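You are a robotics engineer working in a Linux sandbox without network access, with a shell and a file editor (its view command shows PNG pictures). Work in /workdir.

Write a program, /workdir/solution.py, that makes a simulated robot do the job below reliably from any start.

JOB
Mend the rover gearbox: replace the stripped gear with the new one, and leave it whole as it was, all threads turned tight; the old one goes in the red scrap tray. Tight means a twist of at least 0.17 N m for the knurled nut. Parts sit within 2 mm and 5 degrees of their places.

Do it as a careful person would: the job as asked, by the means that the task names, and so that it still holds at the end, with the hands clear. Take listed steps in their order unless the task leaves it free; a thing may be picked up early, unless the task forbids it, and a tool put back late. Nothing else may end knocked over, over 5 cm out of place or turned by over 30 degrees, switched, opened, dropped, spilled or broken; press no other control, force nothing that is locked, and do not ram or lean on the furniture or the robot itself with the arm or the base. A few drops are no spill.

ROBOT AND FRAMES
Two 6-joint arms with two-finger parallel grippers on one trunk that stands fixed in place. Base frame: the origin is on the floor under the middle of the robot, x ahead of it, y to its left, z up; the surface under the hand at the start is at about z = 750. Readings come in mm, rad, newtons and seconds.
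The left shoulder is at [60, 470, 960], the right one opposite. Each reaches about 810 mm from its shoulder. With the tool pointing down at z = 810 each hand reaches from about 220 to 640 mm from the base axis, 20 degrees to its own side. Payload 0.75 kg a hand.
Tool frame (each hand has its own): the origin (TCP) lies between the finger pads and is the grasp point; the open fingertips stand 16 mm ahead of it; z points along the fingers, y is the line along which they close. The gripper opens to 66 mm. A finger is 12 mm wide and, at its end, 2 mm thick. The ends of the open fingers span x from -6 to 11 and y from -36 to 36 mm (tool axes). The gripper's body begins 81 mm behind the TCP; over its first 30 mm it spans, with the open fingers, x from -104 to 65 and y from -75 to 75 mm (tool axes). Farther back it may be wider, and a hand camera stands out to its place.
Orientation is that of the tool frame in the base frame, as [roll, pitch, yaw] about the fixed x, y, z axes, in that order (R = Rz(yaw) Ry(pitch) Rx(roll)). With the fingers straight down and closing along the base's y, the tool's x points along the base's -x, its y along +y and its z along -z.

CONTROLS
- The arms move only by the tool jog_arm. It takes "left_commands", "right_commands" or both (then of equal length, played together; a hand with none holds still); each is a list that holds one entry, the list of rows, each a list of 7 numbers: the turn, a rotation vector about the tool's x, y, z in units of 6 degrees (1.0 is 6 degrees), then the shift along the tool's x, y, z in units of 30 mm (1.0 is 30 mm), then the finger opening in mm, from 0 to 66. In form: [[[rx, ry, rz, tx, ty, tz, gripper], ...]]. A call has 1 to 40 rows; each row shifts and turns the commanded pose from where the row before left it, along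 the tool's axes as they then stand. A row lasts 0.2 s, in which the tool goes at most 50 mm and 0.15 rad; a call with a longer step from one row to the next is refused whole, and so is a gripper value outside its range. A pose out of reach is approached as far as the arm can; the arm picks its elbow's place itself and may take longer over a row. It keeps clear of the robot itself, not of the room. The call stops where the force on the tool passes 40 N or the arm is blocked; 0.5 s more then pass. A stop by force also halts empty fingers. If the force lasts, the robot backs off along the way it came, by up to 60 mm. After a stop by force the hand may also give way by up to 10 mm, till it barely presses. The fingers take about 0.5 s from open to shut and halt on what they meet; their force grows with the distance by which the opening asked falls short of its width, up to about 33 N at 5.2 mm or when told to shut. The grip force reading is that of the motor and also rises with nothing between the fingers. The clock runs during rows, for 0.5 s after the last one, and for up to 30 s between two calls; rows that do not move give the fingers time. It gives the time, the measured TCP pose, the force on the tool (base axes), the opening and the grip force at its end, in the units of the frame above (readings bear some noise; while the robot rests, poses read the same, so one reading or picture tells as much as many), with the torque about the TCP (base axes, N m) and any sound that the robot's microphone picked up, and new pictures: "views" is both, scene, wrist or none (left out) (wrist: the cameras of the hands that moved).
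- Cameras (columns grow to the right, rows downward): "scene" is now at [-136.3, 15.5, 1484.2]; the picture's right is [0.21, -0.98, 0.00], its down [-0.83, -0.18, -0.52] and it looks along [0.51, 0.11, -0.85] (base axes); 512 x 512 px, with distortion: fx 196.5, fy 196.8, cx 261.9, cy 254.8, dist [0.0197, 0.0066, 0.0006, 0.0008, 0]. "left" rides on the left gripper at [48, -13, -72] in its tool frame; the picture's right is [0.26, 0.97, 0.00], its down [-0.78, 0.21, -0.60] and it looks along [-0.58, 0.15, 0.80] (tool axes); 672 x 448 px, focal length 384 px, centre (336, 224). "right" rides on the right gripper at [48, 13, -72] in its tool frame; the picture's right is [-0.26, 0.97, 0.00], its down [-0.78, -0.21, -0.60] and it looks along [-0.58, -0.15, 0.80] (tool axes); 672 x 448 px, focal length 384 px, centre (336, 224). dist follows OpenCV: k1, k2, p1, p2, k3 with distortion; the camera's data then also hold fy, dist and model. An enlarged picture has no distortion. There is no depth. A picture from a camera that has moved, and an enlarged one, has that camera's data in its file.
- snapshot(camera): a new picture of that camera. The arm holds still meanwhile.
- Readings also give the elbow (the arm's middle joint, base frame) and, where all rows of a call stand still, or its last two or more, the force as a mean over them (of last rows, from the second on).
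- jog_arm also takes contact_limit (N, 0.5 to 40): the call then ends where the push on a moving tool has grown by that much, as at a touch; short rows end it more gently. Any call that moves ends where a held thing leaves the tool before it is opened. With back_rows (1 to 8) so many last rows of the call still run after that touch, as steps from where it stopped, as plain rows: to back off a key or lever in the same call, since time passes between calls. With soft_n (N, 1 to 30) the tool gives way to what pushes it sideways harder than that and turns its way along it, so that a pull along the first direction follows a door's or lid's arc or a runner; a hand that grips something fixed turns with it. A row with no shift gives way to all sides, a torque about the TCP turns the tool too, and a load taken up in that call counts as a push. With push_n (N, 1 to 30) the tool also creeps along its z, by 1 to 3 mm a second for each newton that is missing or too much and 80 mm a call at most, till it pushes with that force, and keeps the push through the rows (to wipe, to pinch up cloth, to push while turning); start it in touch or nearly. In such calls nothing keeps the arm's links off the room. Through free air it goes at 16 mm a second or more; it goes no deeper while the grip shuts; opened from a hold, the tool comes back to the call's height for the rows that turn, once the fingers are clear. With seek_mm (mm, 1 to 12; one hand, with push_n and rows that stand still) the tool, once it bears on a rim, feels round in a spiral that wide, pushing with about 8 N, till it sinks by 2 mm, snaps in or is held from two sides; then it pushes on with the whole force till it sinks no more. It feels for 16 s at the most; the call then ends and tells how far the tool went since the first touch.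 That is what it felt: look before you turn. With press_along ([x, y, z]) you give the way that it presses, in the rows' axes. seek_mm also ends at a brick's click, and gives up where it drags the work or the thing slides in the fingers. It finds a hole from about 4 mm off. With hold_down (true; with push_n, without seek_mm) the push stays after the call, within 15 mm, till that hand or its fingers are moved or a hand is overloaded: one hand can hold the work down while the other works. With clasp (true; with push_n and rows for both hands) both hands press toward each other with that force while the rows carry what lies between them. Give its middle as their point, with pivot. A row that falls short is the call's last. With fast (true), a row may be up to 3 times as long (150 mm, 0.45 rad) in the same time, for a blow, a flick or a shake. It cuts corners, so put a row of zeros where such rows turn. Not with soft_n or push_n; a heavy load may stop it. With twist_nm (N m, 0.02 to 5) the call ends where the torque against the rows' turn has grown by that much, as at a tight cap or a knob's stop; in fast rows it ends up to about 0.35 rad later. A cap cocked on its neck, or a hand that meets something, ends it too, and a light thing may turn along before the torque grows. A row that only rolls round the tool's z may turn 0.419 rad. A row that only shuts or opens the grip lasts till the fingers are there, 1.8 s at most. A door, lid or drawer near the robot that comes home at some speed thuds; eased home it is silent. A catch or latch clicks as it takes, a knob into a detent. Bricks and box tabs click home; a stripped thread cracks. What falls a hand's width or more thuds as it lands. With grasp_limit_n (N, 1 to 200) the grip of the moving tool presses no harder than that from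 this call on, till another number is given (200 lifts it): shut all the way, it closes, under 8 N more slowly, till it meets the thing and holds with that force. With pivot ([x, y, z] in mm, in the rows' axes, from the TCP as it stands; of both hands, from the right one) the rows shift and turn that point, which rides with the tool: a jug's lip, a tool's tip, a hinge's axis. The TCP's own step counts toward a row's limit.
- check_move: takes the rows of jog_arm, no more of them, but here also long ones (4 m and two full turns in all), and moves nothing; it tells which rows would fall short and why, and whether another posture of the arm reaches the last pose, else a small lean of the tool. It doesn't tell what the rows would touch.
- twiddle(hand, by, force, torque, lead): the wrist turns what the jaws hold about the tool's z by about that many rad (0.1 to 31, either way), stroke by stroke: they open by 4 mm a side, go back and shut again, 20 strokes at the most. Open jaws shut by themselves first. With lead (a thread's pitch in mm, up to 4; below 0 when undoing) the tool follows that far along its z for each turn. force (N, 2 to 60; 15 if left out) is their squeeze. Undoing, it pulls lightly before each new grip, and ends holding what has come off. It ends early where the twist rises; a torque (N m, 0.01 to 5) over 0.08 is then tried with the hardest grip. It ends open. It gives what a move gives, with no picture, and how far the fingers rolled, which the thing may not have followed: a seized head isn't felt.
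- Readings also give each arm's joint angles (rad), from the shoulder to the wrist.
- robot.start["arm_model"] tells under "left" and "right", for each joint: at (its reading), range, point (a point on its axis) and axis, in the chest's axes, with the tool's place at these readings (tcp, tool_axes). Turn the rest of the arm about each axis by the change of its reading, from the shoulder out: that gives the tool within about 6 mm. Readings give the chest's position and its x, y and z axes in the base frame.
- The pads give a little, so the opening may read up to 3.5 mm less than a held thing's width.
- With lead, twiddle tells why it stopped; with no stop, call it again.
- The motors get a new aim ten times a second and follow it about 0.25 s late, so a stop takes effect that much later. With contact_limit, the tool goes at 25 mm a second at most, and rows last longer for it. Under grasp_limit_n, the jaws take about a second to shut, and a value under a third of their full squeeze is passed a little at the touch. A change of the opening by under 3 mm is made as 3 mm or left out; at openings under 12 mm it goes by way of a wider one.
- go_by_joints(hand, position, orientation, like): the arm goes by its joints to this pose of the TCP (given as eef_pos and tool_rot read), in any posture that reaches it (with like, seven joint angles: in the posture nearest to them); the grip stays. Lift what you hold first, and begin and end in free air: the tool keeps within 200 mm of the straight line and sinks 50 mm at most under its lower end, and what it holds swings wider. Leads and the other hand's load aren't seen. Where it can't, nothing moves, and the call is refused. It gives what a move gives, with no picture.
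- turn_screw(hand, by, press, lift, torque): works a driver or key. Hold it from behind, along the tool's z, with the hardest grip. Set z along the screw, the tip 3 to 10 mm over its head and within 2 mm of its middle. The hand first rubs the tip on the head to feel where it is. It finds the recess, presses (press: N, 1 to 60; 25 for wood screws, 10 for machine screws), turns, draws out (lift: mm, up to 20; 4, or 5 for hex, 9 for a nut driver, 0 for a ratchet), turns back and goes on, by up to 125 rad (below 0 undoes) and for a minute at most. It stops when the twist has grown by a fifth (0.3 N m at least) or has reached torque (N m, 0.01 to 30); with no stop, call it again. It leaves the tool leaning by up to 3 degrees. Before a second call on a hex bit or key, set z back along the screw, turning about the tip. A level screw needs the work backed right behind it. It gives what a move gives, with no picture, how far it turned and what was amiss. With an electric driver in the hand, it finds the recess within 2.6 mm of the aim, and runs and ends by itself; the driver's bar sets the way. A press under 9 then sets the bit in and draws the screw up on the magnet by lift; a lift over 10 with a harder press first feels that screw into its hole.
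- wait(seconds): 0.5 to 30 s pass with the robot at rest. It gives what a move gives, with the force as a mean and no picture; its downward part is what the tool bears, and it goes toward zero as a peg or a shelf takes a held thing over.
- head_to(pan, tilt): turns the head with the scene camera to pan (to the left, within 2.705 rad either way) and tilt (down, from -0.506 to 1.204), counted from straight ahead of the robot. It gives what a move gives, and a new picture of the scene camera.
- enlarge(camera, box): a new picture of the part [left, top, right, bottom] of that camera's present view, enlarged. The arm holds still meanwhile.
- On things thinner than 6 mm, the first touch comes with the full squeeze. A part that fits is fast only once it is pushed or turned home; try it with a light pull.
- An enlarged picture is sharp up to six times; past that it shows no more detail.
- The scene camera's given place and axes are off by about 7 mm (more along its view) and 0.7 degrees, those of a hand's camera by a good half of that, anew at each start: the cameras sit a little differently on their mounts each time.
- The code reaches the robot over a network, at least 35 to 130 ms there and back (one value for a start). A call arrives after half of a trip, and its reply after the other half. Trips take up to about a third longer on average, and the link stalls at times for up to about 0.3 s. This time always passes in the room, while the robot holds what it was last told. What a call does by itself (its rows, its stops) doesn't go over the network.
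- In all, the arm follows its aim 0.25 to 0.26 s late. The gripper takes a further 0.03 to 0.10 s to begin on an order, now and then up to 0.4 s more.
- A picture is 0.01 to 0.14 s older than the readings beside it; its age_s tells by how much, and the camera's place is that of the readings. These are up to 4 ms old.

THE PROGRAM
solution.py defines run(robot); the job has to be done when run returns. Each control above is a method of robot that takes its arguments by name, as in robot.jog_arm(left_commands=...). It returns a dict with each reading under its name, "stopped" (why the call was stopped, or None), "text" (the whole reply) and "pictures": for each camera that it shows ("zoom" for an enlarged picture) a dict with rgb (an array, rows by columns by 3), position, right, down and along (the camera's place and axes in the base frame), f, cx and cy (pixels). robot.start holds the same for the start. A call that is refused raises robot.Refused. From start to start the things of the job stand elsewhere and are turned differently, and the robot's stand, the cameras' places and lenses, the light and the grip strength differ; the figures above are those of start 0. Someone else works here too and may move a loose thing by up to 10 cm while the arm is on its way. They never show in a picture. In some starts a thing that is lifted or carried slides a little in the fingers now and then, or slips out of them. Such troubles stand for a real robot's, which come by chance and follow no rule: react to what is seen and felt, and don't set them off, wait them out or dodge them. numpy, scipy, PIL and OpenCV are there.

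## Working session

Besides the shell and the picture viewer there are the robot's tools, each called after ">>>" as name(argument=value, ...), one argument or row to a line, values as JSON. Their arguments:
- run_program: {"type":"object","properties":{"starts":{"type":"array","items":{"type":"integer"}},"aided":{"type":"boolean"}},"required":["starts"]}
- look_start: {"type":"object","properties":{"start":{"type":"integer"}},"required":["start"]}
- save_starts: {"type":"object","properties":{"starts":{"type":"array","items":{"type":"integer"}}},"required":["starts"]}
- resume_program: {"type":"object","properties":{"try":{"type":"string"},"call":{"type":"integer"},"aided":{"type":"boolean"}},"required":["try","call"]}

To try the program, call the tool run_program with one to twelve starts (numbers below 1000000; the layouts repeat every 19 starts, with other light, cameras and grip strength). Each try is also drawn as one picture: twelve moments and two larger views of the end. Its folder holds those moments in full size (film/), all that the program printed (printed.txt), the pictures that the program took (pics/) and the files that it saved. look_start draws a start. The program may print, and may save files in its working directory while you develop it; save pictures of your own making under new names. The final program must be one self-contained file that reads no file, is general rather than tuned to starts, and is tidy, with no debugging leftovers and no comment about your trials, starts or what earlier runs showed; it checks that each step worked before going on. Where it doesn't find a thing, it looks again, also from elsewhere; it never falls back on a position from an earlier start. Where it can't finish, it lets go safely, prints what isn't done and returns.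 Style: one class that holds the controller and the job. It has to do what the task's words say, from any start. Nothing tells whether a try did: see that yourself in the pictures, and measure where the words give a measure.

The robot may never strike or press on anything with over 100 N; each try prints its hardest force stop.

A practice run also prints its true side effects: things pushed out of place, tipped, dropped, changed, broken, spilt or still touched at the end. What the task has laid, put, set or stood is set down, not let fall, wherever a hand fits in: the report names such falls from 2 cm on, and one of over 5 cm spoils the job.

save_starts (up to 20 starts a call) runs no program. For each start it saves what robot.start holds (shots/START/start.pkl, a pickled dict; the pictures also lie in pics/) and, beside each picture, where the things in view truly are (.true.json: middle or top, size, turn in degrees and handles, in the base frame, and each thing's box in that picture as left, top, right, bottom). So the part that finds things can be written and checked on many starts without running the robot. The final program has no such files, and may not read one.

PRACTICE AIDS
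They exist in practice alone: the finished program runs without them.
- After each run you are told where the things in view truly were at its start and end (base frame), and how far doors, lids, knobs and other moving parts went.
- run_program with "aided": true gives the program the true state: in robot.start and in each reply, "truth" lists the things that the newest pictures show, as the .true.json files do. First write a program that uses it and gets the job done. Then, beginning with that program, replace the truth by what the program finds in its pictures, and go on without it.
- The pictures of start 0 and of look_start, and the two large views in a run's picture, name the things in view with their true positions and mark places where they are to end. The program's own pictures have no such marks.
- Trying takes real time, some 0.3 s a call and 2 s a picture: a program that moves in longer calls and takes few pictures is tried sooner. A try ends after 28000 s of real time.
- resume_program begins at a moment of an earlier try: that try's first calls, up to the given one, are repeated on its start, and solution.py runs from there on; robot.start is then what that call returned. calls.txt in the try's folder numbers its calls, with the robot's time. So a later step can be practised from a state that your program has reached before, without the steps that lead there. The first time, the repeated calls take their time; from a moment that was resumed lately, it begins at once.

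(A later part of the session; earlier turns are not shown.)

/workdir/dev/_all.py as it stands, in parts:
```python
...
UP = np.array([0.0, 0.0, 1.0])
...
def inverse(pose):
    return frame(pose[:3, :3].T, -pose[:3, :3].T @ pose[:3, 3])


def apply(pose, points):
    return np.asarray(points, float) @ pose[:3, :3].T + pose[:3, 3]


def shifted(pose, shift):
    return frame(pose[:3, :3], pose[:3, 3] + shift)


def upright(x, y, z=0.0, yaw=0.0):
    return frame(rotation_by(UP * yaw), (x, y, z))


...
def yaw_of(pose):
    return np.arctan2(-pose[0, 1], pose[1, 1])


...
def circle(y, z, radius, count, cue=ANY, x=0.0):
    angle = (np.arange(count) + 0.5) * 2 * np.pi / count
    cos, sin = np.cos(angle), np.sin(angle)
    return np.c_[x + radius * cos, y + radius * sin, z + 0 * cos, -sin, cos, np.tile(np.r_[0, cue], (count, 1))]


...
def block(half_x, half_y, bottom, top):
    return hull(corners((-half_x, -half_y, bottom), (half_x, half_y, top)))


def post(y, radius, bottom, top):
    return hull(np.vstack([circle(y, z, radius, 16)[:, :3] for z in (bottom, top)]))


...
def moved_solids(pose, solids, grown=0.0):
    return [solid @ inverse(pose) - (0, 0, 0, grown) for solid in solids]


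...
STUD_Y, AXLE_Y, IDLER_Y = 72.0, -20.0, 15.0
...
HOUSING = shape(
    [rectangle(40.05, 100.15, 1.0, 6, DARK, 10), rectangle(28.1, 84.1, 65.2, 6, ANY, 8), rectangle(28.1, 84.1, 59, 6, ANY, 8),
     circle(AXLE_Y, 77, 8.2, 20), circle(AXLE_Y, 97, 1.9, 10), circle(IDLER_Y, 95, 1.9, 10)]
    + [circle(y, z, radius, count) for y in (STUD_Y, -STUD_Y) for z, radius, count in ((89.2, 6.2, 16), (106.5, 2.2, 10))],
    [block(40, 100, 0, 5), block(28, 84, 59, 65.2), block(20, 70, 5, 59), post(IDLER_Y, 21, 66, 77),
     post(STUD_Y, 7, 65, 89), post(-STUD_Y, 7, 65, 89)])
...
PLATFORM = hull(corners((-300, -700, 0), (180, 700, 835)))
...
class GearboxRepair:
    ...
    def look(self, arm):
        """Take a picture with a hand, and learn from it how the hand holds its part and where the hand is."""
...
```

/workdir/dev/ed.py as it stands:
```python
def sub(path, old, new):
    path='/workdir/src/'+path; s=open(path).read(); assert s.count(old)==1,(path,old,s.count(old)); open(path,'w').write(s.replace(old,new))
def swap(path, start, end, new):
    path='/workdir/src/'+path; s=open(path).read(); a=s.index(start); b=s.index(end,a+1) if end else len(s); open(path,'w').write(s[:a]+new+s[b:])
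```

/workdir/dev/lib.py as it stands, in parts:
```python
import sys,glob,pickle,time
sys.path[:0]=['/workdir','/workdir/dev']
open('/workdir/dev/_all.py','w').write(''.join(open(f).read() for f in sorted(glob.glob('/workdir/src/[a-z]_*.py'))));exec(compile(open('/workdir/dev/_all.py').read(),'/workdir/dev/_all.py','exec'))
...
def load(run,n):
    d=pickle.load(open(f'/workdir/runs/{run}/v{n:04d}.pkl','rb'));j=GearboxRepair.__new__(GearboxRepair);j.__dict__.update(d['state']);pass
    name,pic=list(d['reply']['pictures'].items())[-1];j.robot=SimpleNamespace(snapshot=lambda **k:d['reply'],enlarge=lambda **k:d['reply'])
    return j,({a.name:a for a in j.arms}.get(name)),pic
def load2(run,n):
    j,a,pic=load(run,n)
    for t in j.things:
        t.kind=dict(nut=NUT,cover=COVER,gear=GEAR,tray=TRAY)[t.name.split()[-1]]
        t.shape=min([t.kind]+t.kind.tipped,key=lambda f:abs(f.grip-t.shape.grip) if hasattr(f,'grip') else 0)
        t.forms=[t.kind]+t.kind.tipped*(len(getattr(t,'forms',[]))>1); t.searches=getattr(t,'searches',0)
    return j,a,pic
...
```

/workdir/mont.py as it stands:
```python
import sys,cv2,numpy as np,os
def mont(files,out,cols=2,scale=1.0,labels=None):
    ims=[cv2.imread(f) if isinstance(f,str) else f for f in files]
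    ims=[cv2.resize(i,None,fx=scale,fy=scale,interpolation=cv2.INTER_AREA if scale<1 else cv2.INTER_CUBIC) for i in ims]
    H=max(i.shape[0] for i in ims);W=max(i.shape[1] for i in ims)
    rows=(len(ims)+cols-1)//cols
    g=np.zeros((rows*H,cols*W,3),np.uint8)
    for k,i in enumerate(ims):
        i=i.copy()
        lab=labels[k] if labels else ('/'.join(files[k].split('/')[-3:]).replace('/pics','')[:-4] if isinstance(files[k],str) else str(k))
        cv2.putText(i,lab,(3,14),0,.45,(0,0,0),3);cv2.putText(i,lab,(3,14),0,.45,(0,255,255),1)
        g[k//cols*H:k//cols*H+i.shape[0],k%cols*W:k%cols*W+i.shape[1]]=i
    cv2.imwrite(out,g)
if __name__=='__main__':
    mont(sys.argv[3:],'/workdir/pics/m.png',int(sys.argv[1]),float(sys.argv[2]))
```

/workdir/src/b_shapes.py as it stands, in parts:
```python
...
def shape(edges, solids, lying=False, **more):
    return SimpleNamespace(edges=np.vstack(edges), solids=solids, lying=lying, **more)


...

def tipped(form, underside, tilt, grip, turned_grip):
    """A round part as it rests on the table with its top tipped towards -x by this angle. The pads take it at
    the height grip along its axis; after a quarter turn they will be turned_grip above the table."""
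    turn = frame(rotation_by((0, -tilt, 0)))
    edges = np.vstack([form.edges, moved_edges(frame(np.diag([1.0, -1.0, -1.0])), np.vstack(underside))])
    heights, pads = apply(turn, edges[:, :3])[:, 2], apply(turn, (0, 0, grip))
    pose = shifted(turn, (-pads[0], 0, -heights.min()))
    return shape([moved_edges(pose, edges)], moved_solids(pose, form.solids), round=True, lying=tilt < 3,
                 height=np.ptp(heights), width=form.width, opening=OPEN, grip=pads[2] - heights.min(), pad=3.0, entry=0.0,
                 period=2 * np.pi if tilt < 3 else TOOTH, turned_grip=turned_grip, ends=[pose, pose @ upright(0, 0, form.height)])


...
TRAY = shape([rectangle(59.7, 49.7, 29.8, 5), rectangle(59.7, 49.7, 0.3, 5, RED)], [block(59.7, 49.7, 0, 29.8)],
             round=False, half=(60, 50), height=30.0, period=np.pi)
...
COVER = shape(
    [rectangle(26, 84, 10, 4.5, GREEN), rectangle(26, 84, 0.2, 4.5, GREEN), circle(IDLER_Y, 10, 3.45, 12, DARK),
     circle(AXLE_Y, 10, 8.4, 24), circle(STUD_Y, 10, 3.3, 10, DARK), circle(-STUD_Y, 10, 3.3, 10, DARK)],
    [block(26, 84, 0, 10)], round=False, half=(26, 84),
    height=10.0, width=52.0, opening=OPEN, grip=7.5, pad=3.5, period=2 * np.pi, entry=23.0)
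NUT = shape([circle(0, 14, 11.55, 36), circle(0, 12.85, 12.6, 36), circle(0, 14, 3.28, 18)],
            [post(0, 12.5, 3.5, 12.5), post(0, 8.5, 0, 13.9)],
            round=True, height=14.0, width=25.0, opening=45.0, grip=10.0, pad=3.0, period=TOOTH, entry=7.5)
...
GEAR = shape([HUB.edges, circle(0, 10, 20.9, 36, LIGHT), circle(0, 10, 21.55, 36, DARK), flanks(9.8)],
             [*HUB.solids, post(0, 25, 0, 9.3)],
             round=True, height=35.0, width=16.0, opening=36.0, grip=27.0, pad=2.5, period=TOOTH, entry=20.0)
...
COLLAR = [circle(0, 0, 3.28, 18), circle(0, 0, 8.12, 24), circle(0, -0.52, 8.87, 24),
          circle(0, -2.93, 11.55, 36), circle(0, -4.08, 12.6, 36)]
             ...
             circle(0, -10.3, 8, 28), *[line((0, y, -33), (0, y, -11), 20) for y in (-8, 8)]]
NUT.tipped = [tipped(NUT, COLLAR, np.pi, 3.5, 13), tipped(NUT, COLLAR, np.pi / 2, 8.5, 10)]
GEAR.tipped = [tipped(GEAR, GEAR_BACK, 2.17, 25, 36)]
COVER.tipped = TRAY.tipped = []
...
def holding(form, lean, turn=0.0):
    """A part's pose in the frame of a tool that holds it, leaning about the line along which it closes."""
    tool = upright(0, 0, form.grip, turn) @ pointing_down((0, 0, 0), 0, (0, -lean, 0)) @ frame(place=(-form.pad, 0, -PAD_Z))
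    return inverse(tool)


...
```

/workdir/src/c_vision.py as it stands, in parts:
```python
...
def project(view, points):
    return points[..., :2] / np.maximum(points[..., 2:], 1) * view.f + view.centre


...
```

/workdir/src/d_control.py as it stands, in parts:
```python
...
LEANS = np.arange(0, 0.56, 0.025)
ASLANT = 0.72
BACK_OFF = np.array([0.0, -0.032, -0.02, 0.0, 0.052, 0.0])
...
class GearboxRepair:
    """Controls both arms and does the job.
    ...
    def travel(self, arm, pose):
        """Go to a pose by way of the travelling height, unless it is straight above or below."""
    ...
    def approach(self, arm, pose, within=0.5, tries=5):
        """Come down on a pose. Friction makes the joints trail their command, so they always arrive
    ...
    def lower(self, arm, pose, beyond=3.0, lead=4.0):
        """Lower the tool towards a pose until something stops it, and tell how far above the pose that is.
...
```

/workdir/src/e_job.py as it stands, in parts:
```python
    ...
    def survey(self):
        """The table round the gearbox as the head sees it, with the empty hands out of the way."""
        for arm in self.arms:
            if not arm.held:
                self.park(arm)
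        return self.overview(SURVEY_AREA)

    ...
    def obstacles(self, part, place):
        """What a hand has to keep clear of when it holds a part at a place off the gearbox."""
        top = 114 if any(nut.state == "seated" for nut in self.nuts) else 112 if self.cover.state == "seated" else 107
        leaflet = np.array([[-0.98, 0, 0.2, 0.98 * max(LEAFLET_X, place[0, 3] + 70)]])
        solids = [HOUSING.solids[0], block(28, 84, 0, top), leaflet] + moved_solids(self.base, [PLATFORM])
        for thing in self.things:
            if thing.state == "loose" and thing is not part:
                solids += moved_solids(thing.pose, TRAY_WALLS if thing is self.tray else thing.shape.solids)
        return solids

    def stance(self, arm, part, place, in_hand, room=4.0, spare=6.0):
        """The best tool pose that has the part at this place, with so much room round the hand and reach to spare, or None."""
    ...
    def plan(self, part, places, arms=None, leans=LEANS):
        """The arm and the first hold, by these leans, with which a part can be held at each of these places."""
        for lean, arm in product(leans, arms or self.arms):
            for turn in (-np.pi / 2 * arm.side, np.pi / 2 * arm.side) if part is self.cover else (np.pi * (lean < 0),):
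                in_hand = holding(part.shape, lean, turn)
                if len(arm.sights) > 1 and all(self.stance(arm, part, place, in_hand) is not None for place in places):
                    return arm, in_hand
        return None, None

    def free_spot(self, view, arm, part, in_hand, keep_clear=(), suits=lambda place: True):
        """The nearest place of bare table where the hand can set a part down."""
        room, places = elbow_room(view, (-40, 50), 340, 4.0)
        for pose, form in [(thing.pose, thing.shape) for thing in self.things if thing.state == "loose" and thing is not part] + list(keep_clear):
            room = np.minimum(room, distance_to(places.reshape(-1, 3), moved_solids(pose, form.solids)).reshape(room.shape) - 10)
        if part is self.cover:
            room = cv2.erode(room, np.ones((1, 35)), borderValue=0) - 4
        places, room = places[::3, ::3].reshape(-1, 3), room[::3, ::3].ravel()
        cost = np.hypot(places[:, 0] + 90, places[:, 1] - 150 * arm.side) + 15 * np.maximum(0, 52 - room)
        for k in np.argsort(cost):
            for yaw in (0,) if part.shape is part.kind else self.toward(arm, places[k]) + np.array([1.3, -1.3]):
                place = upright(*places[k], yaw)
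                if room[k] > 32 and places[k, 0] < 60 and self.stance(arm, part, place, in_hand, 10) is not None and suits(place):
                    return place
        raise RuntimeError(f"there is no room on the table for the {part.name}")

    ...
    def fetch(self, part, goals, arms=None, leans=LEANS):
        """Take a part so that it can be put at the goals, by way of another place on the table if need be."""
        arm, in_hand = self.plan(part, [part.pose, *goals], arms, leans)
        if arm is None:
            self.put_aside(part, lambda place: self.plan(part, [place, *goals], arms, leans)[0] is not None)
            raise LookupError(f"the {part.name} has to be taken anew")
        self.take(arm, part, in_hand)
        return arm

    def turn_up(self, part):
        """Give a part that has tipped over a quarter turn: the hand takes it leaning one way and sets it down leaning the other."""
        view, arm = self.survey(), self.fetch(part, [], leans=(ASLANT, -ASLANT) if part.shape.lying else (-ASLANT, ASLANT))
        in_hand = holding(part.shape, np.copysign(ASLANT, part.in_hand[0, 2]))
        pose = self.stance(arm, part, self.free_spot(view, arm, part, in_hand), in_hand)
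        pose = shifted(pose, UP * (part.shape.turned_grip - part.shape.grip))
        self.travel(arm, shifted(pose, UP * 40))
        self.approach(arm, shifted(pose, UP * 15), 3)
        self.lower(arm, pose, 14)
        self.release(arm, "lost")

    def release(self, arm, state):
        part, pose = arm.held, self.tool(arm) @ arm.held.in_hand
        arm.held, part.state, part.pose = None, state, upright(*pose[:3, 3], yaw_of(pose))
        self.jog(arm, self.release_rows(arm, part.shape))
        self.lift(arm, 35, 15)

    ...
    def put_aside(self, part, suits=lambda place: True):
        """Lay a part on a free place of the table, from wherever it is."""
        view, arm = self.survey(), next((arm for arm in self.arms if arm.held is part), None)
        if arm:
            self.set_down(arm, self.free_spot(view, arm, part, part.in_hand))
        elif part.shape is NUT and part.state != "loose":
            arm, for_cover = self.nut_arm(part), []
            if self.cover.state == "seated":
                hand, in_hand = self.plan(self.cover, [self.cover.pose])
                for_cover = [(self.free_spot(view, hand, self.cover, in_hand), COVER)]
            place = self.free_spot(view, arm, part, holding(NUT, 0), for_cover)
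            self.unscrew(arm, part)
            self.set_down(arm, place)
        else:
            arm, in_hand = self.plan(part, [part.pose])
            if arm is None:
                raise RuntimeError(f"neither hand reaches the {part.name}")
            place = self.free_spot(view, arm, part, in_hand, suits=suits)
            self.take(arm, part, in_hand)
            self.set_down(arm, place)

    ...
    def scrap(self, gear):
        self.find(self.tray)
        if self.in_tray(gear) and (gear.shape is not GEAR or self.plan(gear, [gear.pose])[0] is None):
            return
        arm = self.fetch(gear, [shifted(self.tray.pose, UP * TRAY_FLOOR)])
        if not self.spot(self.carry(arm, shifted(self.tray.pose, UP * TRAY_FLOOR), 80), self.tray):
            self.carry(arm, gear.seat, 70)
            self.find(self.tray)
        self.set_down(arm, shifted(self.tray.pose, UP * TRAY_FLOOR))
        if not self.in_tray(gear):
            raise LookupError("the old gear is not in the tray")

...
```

>>> run_program(
  starts=[56,61,100,101,102,103,104,105,106,107,108,109],
)

```text
start 56: the program ran to its end; ended at 901 s after 449 calls; force stops 0; side effects: none; picture: runs/027_start56/film.png
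truly, at the start (base frame, mm): double gear middle [470.0, 60.0, 827.0], turned -90.0 degrees; new gear middle [373.0, -178.0, 767.0], turned 75.0 degrees; gearbox cover middle [470.0, 45.0, 844.0], turned -90.0 degrees; knurled nut middle [470.0, 117.0, 856.0], turned -90.0 degrees; knurled nut middle [470.0, -27.0, 856.0], turned -90.0 degrees; stripped gear middle [472.0, 25.0, 844.0], turned -90.0 degrees; red scrap tray top [497.0, -153.0, 754.0], turned -86.0 degrees; scrap tray middle [497.0, -153.0, 765.0], turned -86.0 degrees; red jumper lead middle [511.0, 247.0, 752.0]; leaflet middle [687.0, -26.0, 883.0], turned -92.0 degrees
truly, at the end (base frame, mm): double gear middle [470.0, 60.0, 827.0], turned -90.0 degrees; new gear middle [470.0, 26.0, 844.0], turned 91.0 degrees; gearbox cover middle [470.0, 45.0, 844.0], turned -90.0 degrees; knurled nut middle [470.0, 117.0, 856.0], turned 66.0 degrees; knurled nut middle [470.0, -27.0, 856.0], turned 41.0 degrees; stripped gear middle [498.0, -153.0, 771.0], turned -124.0 degrees; red scrap tray top [497.0, -153.0, 754.0], turned -86.0 degrees; black jumper lead middle [455.0, 490.0, 752.0]; red jumper lead middle [511.0, 247.0, 752.0]; scrap tray middle [497.0, -153.0, 765.0], turned -86.0 degrees
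Trying again: the cover is not where it was.
The gearbox is mended, and the old gear is in the scrap tray.

start 61: the program ran to its end; ended at 916 s after 422 calls; force stops 0; side effects: none; picture: runs/027_start61/film.png
truly, at the start (base frame, mm): double gear middle [370.0, 60.0, 827.0], turned -90.0 degrees; new gear middle [281.0, 15.0, 767.0], turned -133.0 degrees; gearbox cover middle [370.0, 45.0, 844.0], turned -90.0 degrees; knurled nut middle [370.0, 117.0, 856.0], turned -90.0 degrees; knurled nut middle [370.0, -27.0, 856.0], turned -90.0 degrees; stripped gear middle [372.0, 25.0, 844.0], turned -90.0 degrees; red scrap tray top [339.0, -131.0, 754.0], turned -117.0 degrees; scrap tray middle [339.0, -131.0, 765.0], turned -117.0 degrees; red jumper lead middle [411.0, 247.0, 752.0]; leaflet middle [595.0, 129.0, 883.0], turned -88.0 degrees
truly, at the end (base frame, mm): double gear middle [370.0, 60.0, 827.0], turned -93.0 degrees; new gear middle [370.0, 25.0, 844.0], turned -162.0 degrees; gearbox cover middle [371.0, 44.0, 844.0], turned -90.0 degrees; knurled nut middle [370.0, 117.0, 856.0], turned -1.0 degrees; knurled nut middle [370.0, -27.0, 856.0], turned 0.0 degrees; stripped gear middle [342.0, -130.0, 771.0], turned -95.0 degrees; red scrap tray top [339.0, -131.0, 754.0], turned -117.0 degrees; black jumper lead middle [355.0, 490.0, 752.0]; red jumper lead middle [411.0, 247.0, 752.0]; scrap tray middle [339.0, -131.0, 765.0], turned -117.0 degrees
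Trying again: the left nut slipped from the fingers.
The gearbox is mended, and the old gear is in the scrap tray.

start 100: the program ran to its end; ended at 858 s after 436 calls; force stops 0; side effects: none; picture: runs/027_start100/film.png
truly, at the start (base frame, mm): double gear middle [370.0, 60.0, 827.0], turned -90.0 degrees; new gear middle [296.0, 89.0, 767.0], turned 129.0 degrees; gearbox cover middle [370.0, 45.0, 844.0], turned -90.0 degrees; knurled nut middle [370.0, 117.0, 856.0], turned -90.0 degrees; knurled nut middle [370.0, -27.0, 856.0], turned -90.0 degrees; stripped gear middle [372.0, 25.0, 844.0], turned -90.0 degrees; red scrap tray top [266.0, -95.0, 754.0], turned -103.0 degrees; scrap tray middle [266.0, -95.0, 765.0], turned -103.0 degrees; red jumper lead middle [411.0, 247.0, 752.0]; leaflet middle [622.0, 12.0, 883.0], turned -92.0 degrees
truly, at the end (base frame, mm): double gear middle [370.0, 60.0, 827.0], turned -90.0 degrees; new gear middle [370.0, 25.0, 844.0], turned 74.0 degrees; gearbox cover middle [370.0, 45.0, 844.0], turned -90.0 degrees; knurled nut middle [370.0, 117.0, 856.0], turned 3.0 degrees; knurled nut middle [370.0, -27.0, 856.0], turned 174.0 degrees; stripped gear middle [270.0, -92.0, 771.0], turned -65.0 degrees; red scrap tray top [266.0, -95.0, 754.0], turned -103.0 degrees; black jumper lead middle [355.0, 490.0, 752.0]; red jumper lead middle [411.0, 247.0, 752.0]; scrap tray middle [266.0, -95.0, 765.0], turned -103.0 degrees
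Trying again: the cover slipped from the fingers.
The gearbox is mended, and the old gear is in the scrap tray.

start 101: the program ran to its end; ended at 862 s after 446 calls; force stops 0; side effects: none; picture: runs/027_start101/film.png
truly, at the start (base frame, mm): double gear middle [420.0, 110.0, 827.0], turned -90.0 degrees; new gear middle [486.0, 166.0, 767.0], turned -156.0 degrees; gearbox cover middle [420.0, 95.0, 844.0], turned -90.0 degrees; knurled nut middle [420.0, 167.0, 856.0], turned -90.0 degrees; knurled nut middle [420.0, 23.0, 856.0], turned -90.0 degrees; stripped gear middle [422.0, 75.0, 844.0], turned -90.0 degrees; red scrap tray top [392.0, -80.0, 754.0], turned -27.0 degrees; scrap tray middle [392.0, -80.0, 765.0], turned -27.0 degrees; red jumper lead middle [461.0, 297.0, 752.0]; leaflet middle [664.0, 65.0, 883.0], turned -91.0 degrees; black jumper lead middle [405.0, 540.0, 752.0]
truly, at the end (base frame, mm): double gear middle [420.0, 110.0, 827.0], turned -92.0 degrees; new gear middle [420.0, 75.0, 844.0], turned -30.0 degrees; gearbox cover middle [420.0, 95.0, 844.0], turned -90.0 degrees; knurled nut middle [420.0, 167.0, 856.0], turned 84.0 degrees; knurled nut middle [420.0, 23.0, 856.0], turned 65.0 degrees; stripped gear middle [397.0, -78.0, 771.0], turned -32.0 degrees; red scrap tray top [392.0, -80.0, 754.0], turned -27.0 degrees; black jumper lead middle [405.0, 540.0, 752.0]; red jumper lead middle [461.0, 297.0, 752.0]; scrap tray middle [392.0, -80.0, 765.0], turned -27.0 degrees
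The gearbox is mended, and the old gear is in the scrap tray.

start 102: the program ran to its end; ended at 786 s after 398 calls; force stops 0; side effects: none; picture: runs/027_start102/film.png
truly, at the start (base frame, mm): double gear middle [470.0, 110.0, 827.0], turned -90.0 degrees; new gear middle [346.0, 155.0, 767.0], turned -98.0 degrees; gearbox cover middle [470.0, 95.0, 844.0], turned -90.0 degrees; knurled nut middle [470.0, 167.0, 856.0], turned -90.0 degrees; knurled nut middle [470.0, 23.0, 856.0], turned -90.0 degrees; stripped gear middle [472.0, 75.0, 844.0], turned -90.0 degrees; red scrap tray top [395.0, -70.0, 754.0], turned 12.0 degrees; scrap tray middle [395.0, -70.0, 765.0], turned 12.0 degrees
truly, at the end (base frame, mm): double gear middle [470.0, 110.0, 827.0], turned -90.0 degrees; new gear middle [470.0, 75.0, 844.0], turned -46.0 degrees; gearbox cover middle [470.0, 94.0, 844.0], turned -90.0 degrees; knurled nut middle [470.0, 167.0, 856.0], turned 83.0 degrees; knurled nut middle [470.0, 23.0, 856.0], turned 66.0 degrees; stripped gear middle [396.0, -69.0, 771.0], turned -85.0 degrees; red scrap tray top [395.0, -70.0, 754.0], turned 12.0 degrees; black jumper lead middle [455.0, 540.0, 752.0]; red jumper lead middle [511.0, 297.0, 752.0]; scrap tray middle [395.0, -70.0, 765.0], turned 12.0 degrees
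Trying again: the cover slipped from the fingers.
The gearbox is mended, and the old gear is in the scrap tray.

start 103: the program ran to its end; ended at 871 s after 432 calls; force stops 0; side effects: none; picture: runs/027_start103/film.png
truly, at the start (base frame, mm): double gear middle [370.0, 60.0, 827.0], turned -90.0 degrees; new gear middle [261.0, 12.0, 767.0], turned 133.0 degrees; gearbox cover middle [370.0, 45.0, 844.0], turned -90.0 degrees; knurled nut middle [370.0, 117.0, 856.0], turned -90.0 degrees; knurled nut middle [370.0, -27.0, 856.0], turned -90.0 degrees; stripped gear middle [372.0, 25.0, 844.0], turned -90.0 degrees; red scrap tray top [405.0, -158.0, 754.0], turned -120.0 degrees; red jumper lead middle [411.0, 246.0, 752.0]; scrap tray middle [405.0, -158.0, 765.0], turned -120.0 degrees; leaflet middle [613.0, 43.0, 883.0], turned -89.0 degrees
truly, at the end (base frame, mm): double gear middle [370.0, 60.0, 827.0], turned -93.0 degrees; new gear middle [370.0, 25.0, 844.0], turned 154.0 degrees; gearbox cover middle [370.0, 45.0, 844.0], turned -90.0 degrees; knurled nut middle [370.0, 117.0, 856.0], turned 85.0 degrees; knurled nut middle [370.0, -27.0, 856.0], turned 55.0 degrees; stripped gear middle [408.0, -159.0, 771.0], turned -54.0 degrees; red scrap tray top [405.0, -158.0, 754.0], turned -120.0 degrees; black jumper lead middle [355.0, 490.0, 752.0]; red jumper lead middle [411.0, 246.0, 752.0]; scrap tray middle [405.0, -158.0, 765.0], turned -120.0 degrees
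Trying again: the new gear is not where it was.
The gearbox is mended, and the old gear is in the scrap tray.

start 104: the program ran to its end; ended at 810 s after 414 calls; force stops 0; side effects: none; picture: runs/027_start104/film.png
truly, at the start (base frame, mm): new gear middle [357.0, 139.0, 767.0], turned -179.0 degrees; gearbox cover middle [470.0, 195.0, 844.0], turned -90.0 degrees; knurled nut middle [470.0, 267.0, 856.0], turned -90.0 degrees; knurled nut middle [470.0, 123.0, 856.0], turned -90.0 degrees; stripped gear middle [472.0, 175.0, 844.0], turned -90.0 degrees; red scrap tray top [470.0, -7.0, 754.0], turned -108.0 degrees; scrap tray middle [470.0, -7.0, 765.0], turned -108.0 degrees; red jumper lead middle [511.0, 396.0, 752.0]; leaflet middle [682.0, 259.0, 883.0], turned -84.0 degrees
truly, at the end (base frame, mm): double gear middle [470.0, 210.0, 827.0], turned -89.0 degrees; new gear middle [470.0, 175.0, 844.0], turned -45.0 degrees; gearbox cover middle [470.0, 195.0, 844.0], turned -90.0 degrees; knurled nut middle [470.0, 267.0, 856.0], turned 73.0 degrees; knurled nut middle [470.0, 123.0, 856.0], turned 68.0 degrees; stripped gear middle [473.0, -10.0, 771.0], turned -132.0 degrees; red scrap tray top [470.0, -7.0, 754.0], turned -108.0 degrees; red jumper lead middle [511.0, 396.0, 752.0]; black jumper lead middle [455.0, 640.0, 752.0]
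The gearbox is mended, and the old gear is in the scrap tray.

start 105: the program ran to its end; ended at 867 s after 424 calls; force stops 0; side effects: none; picture: runs/027_start105/film.png
truly, at the start (base frame, mm): double gear middle [470.0, 60.0, 827.0], turned -90.0 degrees; new gear middle [324.0, 51.0, 767.0], turned -65.0 degrees; gearbox cover middle [470.0, 45.0, 844.0], turned -90.0 degrees; knurled nut middle [470.0, 117.0, 856.0], turned -90.0 degrees; knurled nut middle [470.0, -27.0, 856.0], turned -90.0 degrees; stripped gear middle [472.0, 25.0, 844.0], turned -90.0 degrees; red scrap tray top [364.0, -172.0, 754.0], turned 45.0 degrees; scrap tray middle [364.0, -172.0, 765.0], turned 45.0 degrees; red jumper lead middle [511.0, 246.0, 752.0]
truly, at the end (base frame, mm): double gear middle [470.0, 60.0, 827.0], turned -87.0 degrees; new gear middle [470.0, 25.0, 844.0], turned -63.0 degrees; gearbox cover middle [471.0, 44.0, 844.0], turned -90.0 degrees; knurled nut middle [470.0, 117.0, 856.0], turned 77.0 degrees; knurled nut middle [470.0, -27.0, 856.0], turned 72.0 degrees; stripped gear middle [365.0, -174.0, 771.0], turned -99.0 degrees; red scrap tray top [364.0, -172.0, 754.0], turned 45.0 degrees; black jumper lead middle [455.0, 490.0, 752.0]; scrap tray middle [364.0, -172.0, 765.0], turned 45.0 degrees; red jumper lead middle [511.0, 246.0, 752.0]
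Trying again: the cover slipped from the fingers.
The gearbox is mended, and the old gear is in the scrap tray.

start 106: the program ran to its end; ended at 823 s after 421 calls; force stops 0; side effects: none; picture: runs/027_start106/film.png
truly, at the start (base frame, mm): double gear middle [420.0, 110.0, 827.0], turned -90.0 degrees; new gear middle [329.0, 54.0, 767.0], turned -94.0 degrees; gearbox cover middle [420.0, 95.0, 844.0], turned -90.0 degrees; knurled nut middle [420.0, 167.0, 856.0], turned -90.0 degrees; knurled nut middle [420.0, 23.0, 856.0], turned -90.0 degrees; stripped gear middle [422.0, 75.0, 844.0], turned -90.0 degrees; red scrap tray top [457.0, -97.0, 754.0], turned -90.0 degrees; scrap tray middle [457.0, -97.0, 765.0], turned -90.0 degrees; red jumper lead middle [461.0, 296.0, 752.0]; leaflet middle [631.0, 124.0, 883.0], turned -89.0 degrees
truly, at the end (base frame, mm): double gear middle [420.0, 110.0, 827.0], turned -90.0 degrees; new gear middle [420.0, 76.0, 844.0], turned -119.0 degrees; gearbox cover middle [421.0, 94.0, 844.0], turned -90.0 degrees; knurled nut middle [420.0, 167.0, 856.0], turned 87.0 degrees; knurled nut middle [420.0, 23.0, 856.0], turned 62.0 degrees; stripped gear middle [460.0, -97.0, 771.0], turned -142.0 degrees; red scrap tray top [457.0, -97.0, 754.0], turned -90.0 degrees; black jumper lead middle [405.0, 540.0, 752.0]; red jumper lead middle [461.0, 296.0, 752.0]; scrap tray middle [457.0, -97.0, 765.0], turned -90.0 degrees
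The gearbox is mended, and the old gear is in the scrap tray.

start 107: the program ran to its end; ended at 756 s after 328 calls; force stops 0; side effects: none; picture: runs/027_start107/film.png
truly, at the start (base frame, mm): double gear middle [420.0, 60.0, 827.0], turned -90.0 degrees; new gear middle [378.0, 190.0, 767.0], turned -101.0 degrees; gearbox cover middle [420.0, 45.0, 844.0], turned -90.0 degrees; knurled nut middle [420.0, 117.0, 856.0], turned -90.0 degrees; knurled nut middle [420.0, -27.0, 856.0], turned -90.0 degrees; stripped gear middle [422.0, 25.0, 844.0], turned -90.0 degrees; red scrap tray top [405.0, -168.0, 754.0], turned -58.0 degrees; scrap tray middle [405.0, -168.0, 765.0], turned -58.0 degrees; leaflet middle [637.0, -17.0, 883.0], turned -85.0 degrees; red jumper lead middle [461.0, 247.0, 752.0]
truly, at the end (base frame, mm): double gear middle [420.0, 60.0, 827.0], turned -90.0 degrees; new gear middle [420.0, 25.0, 844.0], turned -105.0 degrees; gearbox cover middle [421.0, 44.0, 844.0], turned -90.0 degrees; knurled nut middle [330.0, 206.0, 763.0], turned -91.0 degrees; knurled nut middle [320.0, -78.0, 757.0], turned 22.0 degrees; stripped gear middle [410.0, -168.0, 771.0], turned -97.0 degrees; red scrap tray top [405.0, -168.0, 754.0], turned -58.0 degrees; black jumper lead middle [405.0, 490.0, 752.0]; red jumper lead middle [461.0, 247.0, 752.0]; scrap tray middle [405.0, -168.0, 765.0], turned -58.0 degrees
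Trying again: the left nut slipped from the fingers.
Trying again: the left nut slipped from the fingers.
Stopped, because neither hand reaches the left nut. Not done: tightening the left nut, tightening the right nut, checking the tray.

start 108: the program ran to its end; ended at 776 s after 397 calls; force stops 0; side effects: none; picture: runs/027_start108/film.png
truly, at the start (base frame, mm): new gear middle [298.0, 51.0, 767.0], turned -118.0 degrees; gearbox cover middle [420.0, 95.0, 844.0], turned -90.0 degrees; knurled nut middle [420.0, 167.0, 856.0], turned -90.0 degrees; knurled nut middle [420.0, 23.0, 856.0], turned -90.0 degrees; stripped gear middle [422.0, 75.0, 844.0], turned -90.0 degrees; red scrap tray top [365.0, -110.0, 754.0], turned 132.0 degrees; red jumper lead middle [461.0, 296.0, 752.0]; scrap tray middle [365.0, -110.0, 765.0], turned 132.0 degrees; black jumper lead middle [405.0, 540.0, 752.0]; leaflet middle [620.0, 20.0, 883.0], turned -91.0 degrees; insulating tape middle [750.0, 450.0, 759.0], turned -90.0 degrees
truly, at the end (base frame, mm): double gear middle [420.0, 110.0, 827.0], turned -88.0 degrees; new gear middle [420.0, 75.0, 844.0], turned -75.0 degrees; gearbox cover middle [420.0, 94.0, 844.0], turned -90.0 degrees; knurled nut middle [420.0, 167.0, 856.0], turned 17.0 degrees; knurled nut middle [420.0, 23.0, 856.0], turned 61.0 degrees; stripped gear middle [365.0, -108.0, 771.0], turned -86.0 degrees; red scrap tray top [365.0, -110.0, 754.0], turned 132.0 degrees; black jumper lead middle [405.0, 540.0, 752.0]; red jumper lead middle [461.0, 296.0, 752.0]; scrap tray middle [365.0, -110.0, 765.0], turned 132.0 degrees
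Trying again: the cover slipped from the fingers.
Trying again: the cover slipped from the fingers.
The gearbox is mended, and the old gear is in the scrap tray.

start 109: the program ran to its end; ended at 758 s after 377 calls; force stops 0; side effects: none; picture: runs/027_start109/film.png
truly, at the start (base frame, mm): double gear middle [420.0, 110.0, 827.0], turned -90.0 degrees; new gear middle [342.0, 138.0, 767.0], turned -127.0 degrees; gearbox cover middle [420.0, 95.0, 844.0], turned -90.0 degrees; knurled nut middle [420.0, 167.0, 856.0], turned -90.0 degrees; knurled nut middle [420.0, 23.0, 856.0], turned -90.0 degrees; stripped gear middle [422.0, 75.0, 844.0], turned -90.0 degrees; red scrap tray top [361.0, -67.0, 754.0], turned 134.0 degrees; scrap tray middle [361.0, -67.0, 765.0], turned 134.0 degrees; leaflet middle [622.0, 77.0, 883.0], turned -93.0 degrees; red jumper lead middle [461.0, 296.0, 752.0]
truly, at the end (base frame, mm): double gear middle [420.0, 110.0, 827.0], turned -90.0 degrees; new gear middle [420.0, 76.0, 844.0], turned 180.0 degrees; gearbox cover middle [420.0, 95.0, 844.0], turned -90.0 degrees; knurled nut middle [420.0, 167.0, 856.0], turned 55.0 degrees; knurled nut middle [420.0, 23.0, 856.0], turned 73.0 degrees; stripped gear middle [361.0, -65.0, 771.0], turned -38.0 degrees; red scrap tray top [361.0, -67.0, 754.0], turned 134.0 degrees; black jumper lead middle [405.0, 540.0, 752.0]; red jumper lead middle [461.0, 296.0, 752.0]; scrap tray middle [361.0, -67.0, 765.0], turned 134.0 degrees
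The gearbox is mended, and the old gear is in the scrap tray.
```

```bash
cd /workdir && grep CHECK runs/027_start107/log.txt && dev/lg.py 027_start107 268 330 1 | cut -c1-150 | uniq | awk '!/ -- /' | awk -F' ' '{k=$1" "$2" "$3" "$4; if(k!=p||$1=="##")print; p=k}' | tail -60; grep -h "TIGHT" runs/027_*/log.txt | awk '{print $7}' | tr '\n' ' '; grep -c HEARD runs/027_*/log.txt
```

```text
CHECK take_off_left_nut call 19 t 39.7
CHECK take_off_right_nut call 77 t 167.8
CHECK take_off_cover call 144 t 312.6
CHECK scrap_old_gear call 165 t 346.6
CHECK put_in_new_gear call 194 t 392.4
CHECK put_in_cover call 225 t 438.5
CHECK screw_on_left_nut call 257 t 479.3
268 HEARD thud
268 STOP row 31 (left hand): the held thing left the tool
## raised start_thread LookupError(the left nut slipped from the fingers)
## raised screw_on LookupError(the left nut slipped from the fingers)
## 268 find [left nut]
273 fit left nut OK 47 0.53 [-64,44.4,0.9] yaw 0.1 tilt [-0,-0]
273 fit left nut/1 OK 41 0.27 [-62.7,44.3,-0.2] yaw -4.1 tilt [0,0]
## 273 screw_on [left nut]
## -> None 0.2 s
## 273 put_aside [left nut,]
## -> (left,15.8) 0.9 s
## -> (left,0) 0 s
## -> [-92,154,0] 0.1 s
## 275 take [left,left nut,[5.7,0,19.6]]
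277 fit left nut OK 52 0.57 [-63.4,44.3,-0] yaw 0.1 tilt [-0.1,-0]
282 fit left nut OK 60 0.66 [-63.2,43.6,0.2] yaw 0 tilt [-0.1,-0]
282 fit left nut/1 OK 68 0.38 [75.5,109.7,2] yaw 109.1 tilt [0,0]
290 hold left nut OK 43 0.65 [1.68,0.09,11.23] tilt [-15.6,0.1]
## 290 set_down [left,[-92,154,0]]
291 STOP row 4 (left hand): the held thing left the tool
## raised set_down LookupError(the left nut slipped from the fingers)
## raised put_aside LookupError(the left nut slipped from the fingers)
## raised screw_on LookupError(the left nut slipped from the fingers)
## 291 find [left nut]
294 fit left nut OK 46 0.52 [-149.6,94.8,0] yaw 6.4 tilt [-0,0]
296 fit left nut OK 44 0.48 [-148.1,95.6,-2.2] yaw -3.6 tilt [0,-0]
296 fit left nut/0 OK 79 0.47 [-147.6,95.3,-0.8] yaw 1.9 tilt [0.1,-0.1]
296 fit left nut/1 OK 42 0.27 [-149,97.9,0.1] yaw 7.7 tilt [0,0]
## 296 turn_up [left nut]
## -> (left,41.3) 0 s
## 298 take [left,left nut,[-3.9,0,17.9]]
300 fit left nut/0 OK 106 0.68 [-148.5,93.6,0.1] yaw 1.9 tilt [-0.1,-0.1]
300 fit left nut OK 47 0.53 [-148.5,93.6,-2.4] yaw 0.6 tilt [-0,0]
300 fit left nut/0 OK 107 0.69 [-148.5,93.6,0.2] yaw -0 tilt [-0.1,-0.1]
300 fit left nut/1 OK 37 0.24 [-151,94.7,-0.2] yaw 0.1 tilt [0,0]
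302 fit left nut/0 OK 108 0.7 [-148.3,93.9,-0.3] yaw -0 tilt [-0,-0]
302 fit left nut OK 52 0.57 [-148.3,93.9,-3.2] yaw 0.9 tilt [-0,0]
302 fit left nut/0 OK 108 0.69 [-148.3,93.9,-0.3] yaw -0 tilt [-0,-0]
310 hold left nut OK 79 0.64 [3.05,0.07,7.76] tilt [37.9,0.1]
## -> [-92,154,0] 0.1 s
## -> lower -1.2
## 320 find [left nut]
325 fit left nut/1 OK 51 0.33 [-90.3,159.1,0.2] yaw -2.5 tilt [0,0]
## 325 turn_up [left nut]
## -> None 0 s
## 327 put_aside [left nut,]
## -> None 0.2 s
## raised put_aside RuntimeError(neither hand reaches the left nut)
## raised turn_up RuntimeError(neither hand reaches the left nut)
## 328 withdraw []
END 756
0.33 0.36 0.37 0.36 0.34 0.35 0.33 0.34 0.38 0.35 0.34 0.36 0.35 0.35 0.39 0.4 0.43 0.36 0.36 0.37 0.38 0.35 runs/027_start100/log.txt:1
runs/027_start101/log.txt:0
runs/027_start102/log.txt:0
runs/027_start103/log.txt:0
runs/027_start104/log.txt:0
runs/027_start105/log.txt:1
runs/027_start106/log.txt:0
runs/027_start107/log.txt:1
runs/027_start108/log.txt:0
runs/027_start109/log.txt:0
runs/027_start56/log.txt:0
runs/027_start61/log.txt:0
```

```bash
cd /workdir/dev && cat > /tmp/ed1.py <<'EOF'
import sys; sys.path.insert(0,'/workdir/dev')
from ed import *
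swap('e_job.py','    def turn_up(self','    def release(self','''    def turn_up(self, part):
        """Give a part that has tipped over a quarter turn: the hand takes it leaning one way and sets it down leaning the other."""
        view, arm = self.survey(), self.fetch(part, [], leans=ASLANT if part.shape.lying else -ASLANT)
        lean = np.copysign(ASLANT[0], part.in_hand[0, 2])
        part.shape = part.kind if part.shape.lying else part.kind.tipped[-1]
        part.in_hand = holding(part.shape, lean, np.pi * (lean > 0))
        place = self.free_spot(view, arm, part, part.in_hand, suits=lambda place: self.can_take(part, [place], leans=ASLANT))
        pose = self.stance(arm, part, place, part.in_hand)
        self.travel(arm, shifted(pose, UP * 45))
        self.approach(arm, shifted(pose, UP * 20), 3)
        self.lower(arm, pose, 14)
        self.release(arm, "lost")

''')
sub('d_control.py','ASLANT = 0.72','ASLANT = np.array([0.72, -0.72])')
sub('e_job.py','''    def free_spot(self''','''    def can_take(self, part, places, arms=None, leans=LEANS):
        return self.plan(part, places, arms, leans)[0] is not None

    def free_spot(self''')
sub('e_job.py','lambda place: self.plan(part, [place, *goals], arms, leans)[0] is not None)','lambda place: self.can_take(part, [place, *goals], arms, leans))')
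sub('e_job.py','(gear.shape is not GEAR or self.plan(gear, [gear.pose])[0] is None)','(gear.shape is not GEAR or not self.can_take(gear, [gear.pose]))')
sub('e_job.py','''            arm, in_hand = self.plan(part, [part.pose])
            if arm is None:''','''            arm, in_hand = self.plan(part, [part.pose], leans=np.r_[LEANS, -LEANS[1:], ASLANT])
            if arm is None:''')
sub('b_shapes.py','''def tipped(form, underside, tilt, grip, turned_grip):
    """A round part as it rests on the table with its top tipped towards -x by this angle. The pads take it at
    the height grip along its axis; after a quarter turn they will be turned_grip above the table."""''','''def tipped(form, underside, tilt, grip):
    """A round part as it rests on the table with its top tipped towards -x. The pads take it at grip along its axis."""''')
sub('b_shapes.py',' turned_grip=turned_grip,','')
sub('b_shapes.py','[tipped(NUT, COLLAR, np.pi, 3.5, 13), tipped(NUT, COLLAR, np.pi / 2, 8.5, 10)]','[tipped(NUT, COLLAR, np.pi, 3.5), tipped(NUT, COLLAR, np.pi / 2, 8.5)]')
sub('b_shapes.py','2.17, 25, 36)','2.17, 25)')
EOF
python3 /tmp/ed1.py; export OMP_NUM_THREADS=1 OPENBLAS_NUM_THREADS=1; cat > t31.py <<'EOF'
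# how often can a fallen nut be taken, over places and headings
from lib import *
rng=np.random.default_rng(1)
for run,ck in eval(sys.argv[1]):
    j=GearboxRepair.__new__(GearboxRepair); j.__dict__.update(pickle.load(open(f'/workdir/runs/{run}/ck_screw_on_left_nut.pkl','rb')))
    for t in j.things: t.kind=t.shape=dict(nut=NUT,cover=COVER,gear=GEAR,tray=TRAY)[t.name.split()[-1]]
    n=j.nuts[0]; out={}; t0=time.time()
    for k in range(60):
        while True:
            x,y=rng.uniform(-190,90),rng.uniform(-120,300)
            if (abs(x)>53 or abs(y)>113) and apply(inverse(j.base),(x,y,0))[0]>200: break
        n.pose=upright(x,y,0,rng.uniform(-3.14,3.14)); n.state='loose'
        for name,f in (('up',NUT),('down',NUT.tipped[0]),('side',NUT.tipped[1])):
            n.shape=f
            r='direct' if j.can_take(n,[n.pose],leans=LEANS[:3] if f is NUT else ASLANT) else 'aside' if j.can_take(n,[n.pose],leans=np.r_[LEANS,-LEANS[1:],ASLANT]) else 'NO'
            out.setdefault((name,r),[]).append((round(x),round(y),round(np.degrees(yaw_of(n.pose)))))
    print(run,round(time.time()-t0),{k:len(v) for k,v in sorted(out.items())})
    for k,v in out.items():
        if k[1]=='NO': print('  ',k,v)
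EOF
(python3 t31.py "[('027_start107',0)]" > /tmp/a.txt 2>&1 & python3 t31.py "[('027_start105',0)]" > /tmp/b.txt 2>&1; wait); cat /tmp/a.txt /tmp/b.txt
```

```text
027_start107 51 {('down', 'NO'): 6, ('down', 'direct'): 54, ('side', 'NO'): 22, ('side', 'aside'): 15, ('side', 'direct'): 23, ('up', 'NO'): 6, ('up', 'aside'): 13, ('up', 'direct'): 41}
   ('up', 'NO') [(76, 11, -28), (67, -103, 10), (55, 78, -81), (80, -57, -6), (61, 58, 32), (89, -18, -87)]
   ('down', 'NO') [(76, 11, -28), (67, -103, 10), (55, 78, -81), (80, -57, -6), (61, 58, 32), (89, -18, -87)]
   ('side', 'NO') [(76, 11, -28), (-63, -64, -35), (67, -103, 10), (39, 167, 103), (55, 78, -81), (-188, 151, 79), (80, -57, -6), (61, 58, 32), (-85, 13, 69), (-117, 57, -142), (13, 155, -25), (53, 145, 112), (89, -18, -87), (-170, -12, 95), (-62, 126, 122), (-64, 34, -140), (-53, -31, -132), (-80, -23, 123), (-103, 46, 159), (-83, 92, -174), (48, 134, 110), (51, 188, 37)]
027_start105 39 {('down', 'NO'): 6, ('down', 'direct'): 54, ('side', 'NO'): 19, ('side', 'aside'): 13, ('side', 'direct'): 28, ('up', 'NO'): 6, ('up', 'aside'): 13, ('up', 'direct'): 41}
   ('up', 'NO') [(76, 11, -28), (67, -103, 10), (55, 78, -81), (80, -57, -6), (61, 58, 32), (89, -18, -87)]
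   ('down', 'NO') [(76, 11, -28), (67, -103, 10), (55, 78, -81), (80, -57, -6), (61, 58, 32), (89, -18, -87)]
   ('side', 'NO') [(76, 11, -28), (-63, -64, -35), (67, -103, 10), (39, 167, 103), (55, 78, -81), (80, -57, -6), (61, 58, 32), (-85, 13, 69), (-117, 57, -142), (53, 145, 112), (89, -18, -87), (-62, 126, 122), (-64, 34, -140), (-53, -31, -132), (-80, -23, 123), (-103, 46, 159), (-83, 92, -174), (48, 134, 110), (51, 188, 37)]
```

```bash
cd /workdir/dev && cp ../src/e_job.py /tmp/e_job_before.py && cat > /tmp/ed1.py <<'EOF'
import sys; sys.path.insert(0,'/workdir/dev')
from ed import *
sub('e_job.py','''            for turn in (-np.pi / 2 * arm.side, np.pi / 2 * arm.side) if part is self.cover else (np.pi * (lean < 0),):
''','''            turns = (0, np.pi) if part.shape.lying and lean not in ASLANT else (np.pi * (lean < 0),)
            for turn in (-np.pi / 2 * arm.side, np.pi / 2 * arm.side) if part is self.cover else turns:
''')
sub('e_job.py','''        top = 114 if any(nut.state == "seated" for nut in self.nuts) else 112 if self.cover.state == "seated" else 107
''','''        top = 114 if self.cover.state == "seated" else 107
''')
sub('e_job.py','''        solids = [HOUSING.solids[0], block(28, 84, 0, top), leaflet] + moved_solids(self.base, [PLATFORM])
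''','''        solids = [HOUSING.solids[0], block(28, 84, 0, 102), leaflet] + moved_solids(self.base, [PLATFORM])
        solids += [post(y, 13, 0, top) for y in (-STUD_Y, AXLE_Y, STUD_Y)]
''')
EOF
python3 /tmp/ed1.py; export OMP_NUM_THREADS=1 OPENBLAS_NUM_THREADS=1;(python3 t31.py "[('027_start107',0)]" > /tmp/a.txt 2>&1 & python3 t31.py "[('027_start105',0)]" > /tmp/b.txt 2>&1; wait); cat /tmp/a.txt /tmp/b.txt
```

```text
027_start107 61 {('down', 'NO'): 6, ('down', 'direct'): 54, ('side', 'NO'): 15, ('side', 'aside'): 22, ('side', 'direct'): 23, ('up', 'NO'): 6, ('up', 'aside'): 13, ('up', 'direct'): 41}
   ('up', 'NO') [(76, 11, -28), (67, -103, 10), (55, 78, -81), (80, -57, -6), (61, 58, 32), (89, -18, -87)]
   ('down', 'NO') [(76, 11, -28), (67, -103, 10), (55, 78, -81), (80, -57, -6), (61, 58, 32), (89, -18, -87)]
   ('side', 'NO') [(76, 11, -28), (-63, -64, -35), (67, -103, 10), (55, 78, -81), (-188, 151, 79), (80, -57, -6), (61, 58, 32), (-85, 13, 69), (13, 155, -25), (89, -18, -87), (-170, -12, 95), (-64, 34, -140), (-53, -31, -132), (-80, -23, 123), (51, 188, 37)]
027_start105 48 {('down', 'NO'): 6, ('down', 'direct'): 54, ('side', 'NO'): 12, ('side', 'aside'): 20, ('side', 'direct'): 28, ('up', 'NO'): 6, ('up', 'aside'): 13, ('up', 'direct'): 41}
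   ('up', 'NO') [(76, 11, -28), (67, -103, 10), (55, 78, -81), (80, -57, -6), (61, 58, 32), (89, -18, -87)]
   ('down', 'NO') [(76, 11, -28), (67, -103, 10), (55, 78, -81), (80, -57, -6), (61, 58, 32), (89, -18, -87)]
   ('side', 'NO') [(76, 11, -28), (-63, -64, -35), (67, -103, 10), (55, 78, -81), (80, -57, -6), (61, 58, 32), (-85, 13, 69), (89, -18, -87), (-64, 34, -140), (-53, -31, -132), (-80, -23, 123), (51, 188, 37)]
```

```bash
cd /workdir/dev && export OMP_NUM_THREADS=1 OPENBLAS_NUM_THREADS=1 && cat > t32.py <<'EOF'
from lib import *
for run in ('027_start100','027_start106','027_start105'):
    j=GearboxRepair.__new__(GearboxRepair); j.__dict__.update(pickle.load(open(f'/workdir/runs/{run}/ck_screw_on_left_nut.pkl','rb')))
    for t in j.things: t.kind=t.shape=dict(nut=NUT,cover=COVER,gear=GEAR,tray=TRAY)[t.name.split()[-1]]
    n=j.nuts[0]; n.state='loose'; ob=j.obstacles
    for mode in ('all','no leaflet'):
        j.obstacles=ob if mode=='all' else (lambda p,q:[s for s in ob(p,q) if len(s)>1])
        o=[]
        for x,y in [(76,11),(67,-103),(55,78),(80,-57),(61,58),(89,-18),(60,0)]:
            n.pose=upright(x,y); a,h=j.plan(n,[n.pose],leans=np.r_[LEANS,-LEANS[1:],ASLANT])
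            o.append(a and f'{a.name[0]}{np.degrees(np.arcsin(h[0,2])):.0f}/{np.degrees(yaw_of(j.stance(a,n,n.pose,h))):.0f}')
        print(run,inverse(j.base)[:2,3].round(),mode,o)
EOF
python3 t32.py; cat > t33.py <<'EOF'
from lib import *
ims=[];lab=[]
for run in sys.argv[1:]:
    fs=sorted(glob.glob(f'/workdir/runs/{run}/v*.pkl')); k=0
    for f in fs[2:12]:
        j,a,pic=load2(run,int(f[-8:-4]))
        if a is None or not len(a.sights)==0 or np.allclose(j.base,np.eye(4)): continue
        v=j.look(a); im=v.rgb[:,:,::-1].copy()
        for z in (0,50,100,150):
            P=np.array([(104+.204*z,y,z) for y in range(-300,300,6)],float); S=apply(inverse(v.camera),P)
            for u in project(v,S[S[:,2]>30]): cv2.circle(im,tuple(u.round().astype(int)),1,(0,0,255),-1)
        ims.append(im);lab.append(run+f[-8:-4]); k+=1
mont(ims[:4],'/workdir/pics/m.png',2,1,lab[:4])
EOF
python3 t33.py 027_start108 027_start100
```

```text
027_start100 [363.  38.] all [None, None, None, None, None, None, None]
027_start100 [363.  38.] no leaflet ['l-17/-150', 'r-13/150', 'l-17/180', 'r27/-60', 'l-16/180', 'l-23/-120', None]
027_start106 [416. 103.] all [None, None, None, None, None, None, None]
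027_start106 [416. 103.] no leaflet [None, None, 'l-17/180', None, 'l-16/180', None, None]
027_start105 [475.  51.] all [None, None, None, None, None, None, None]
027_start105 [475.  51.] no leaflet [None, 'r41/-75', None, None, None, None, None]
```

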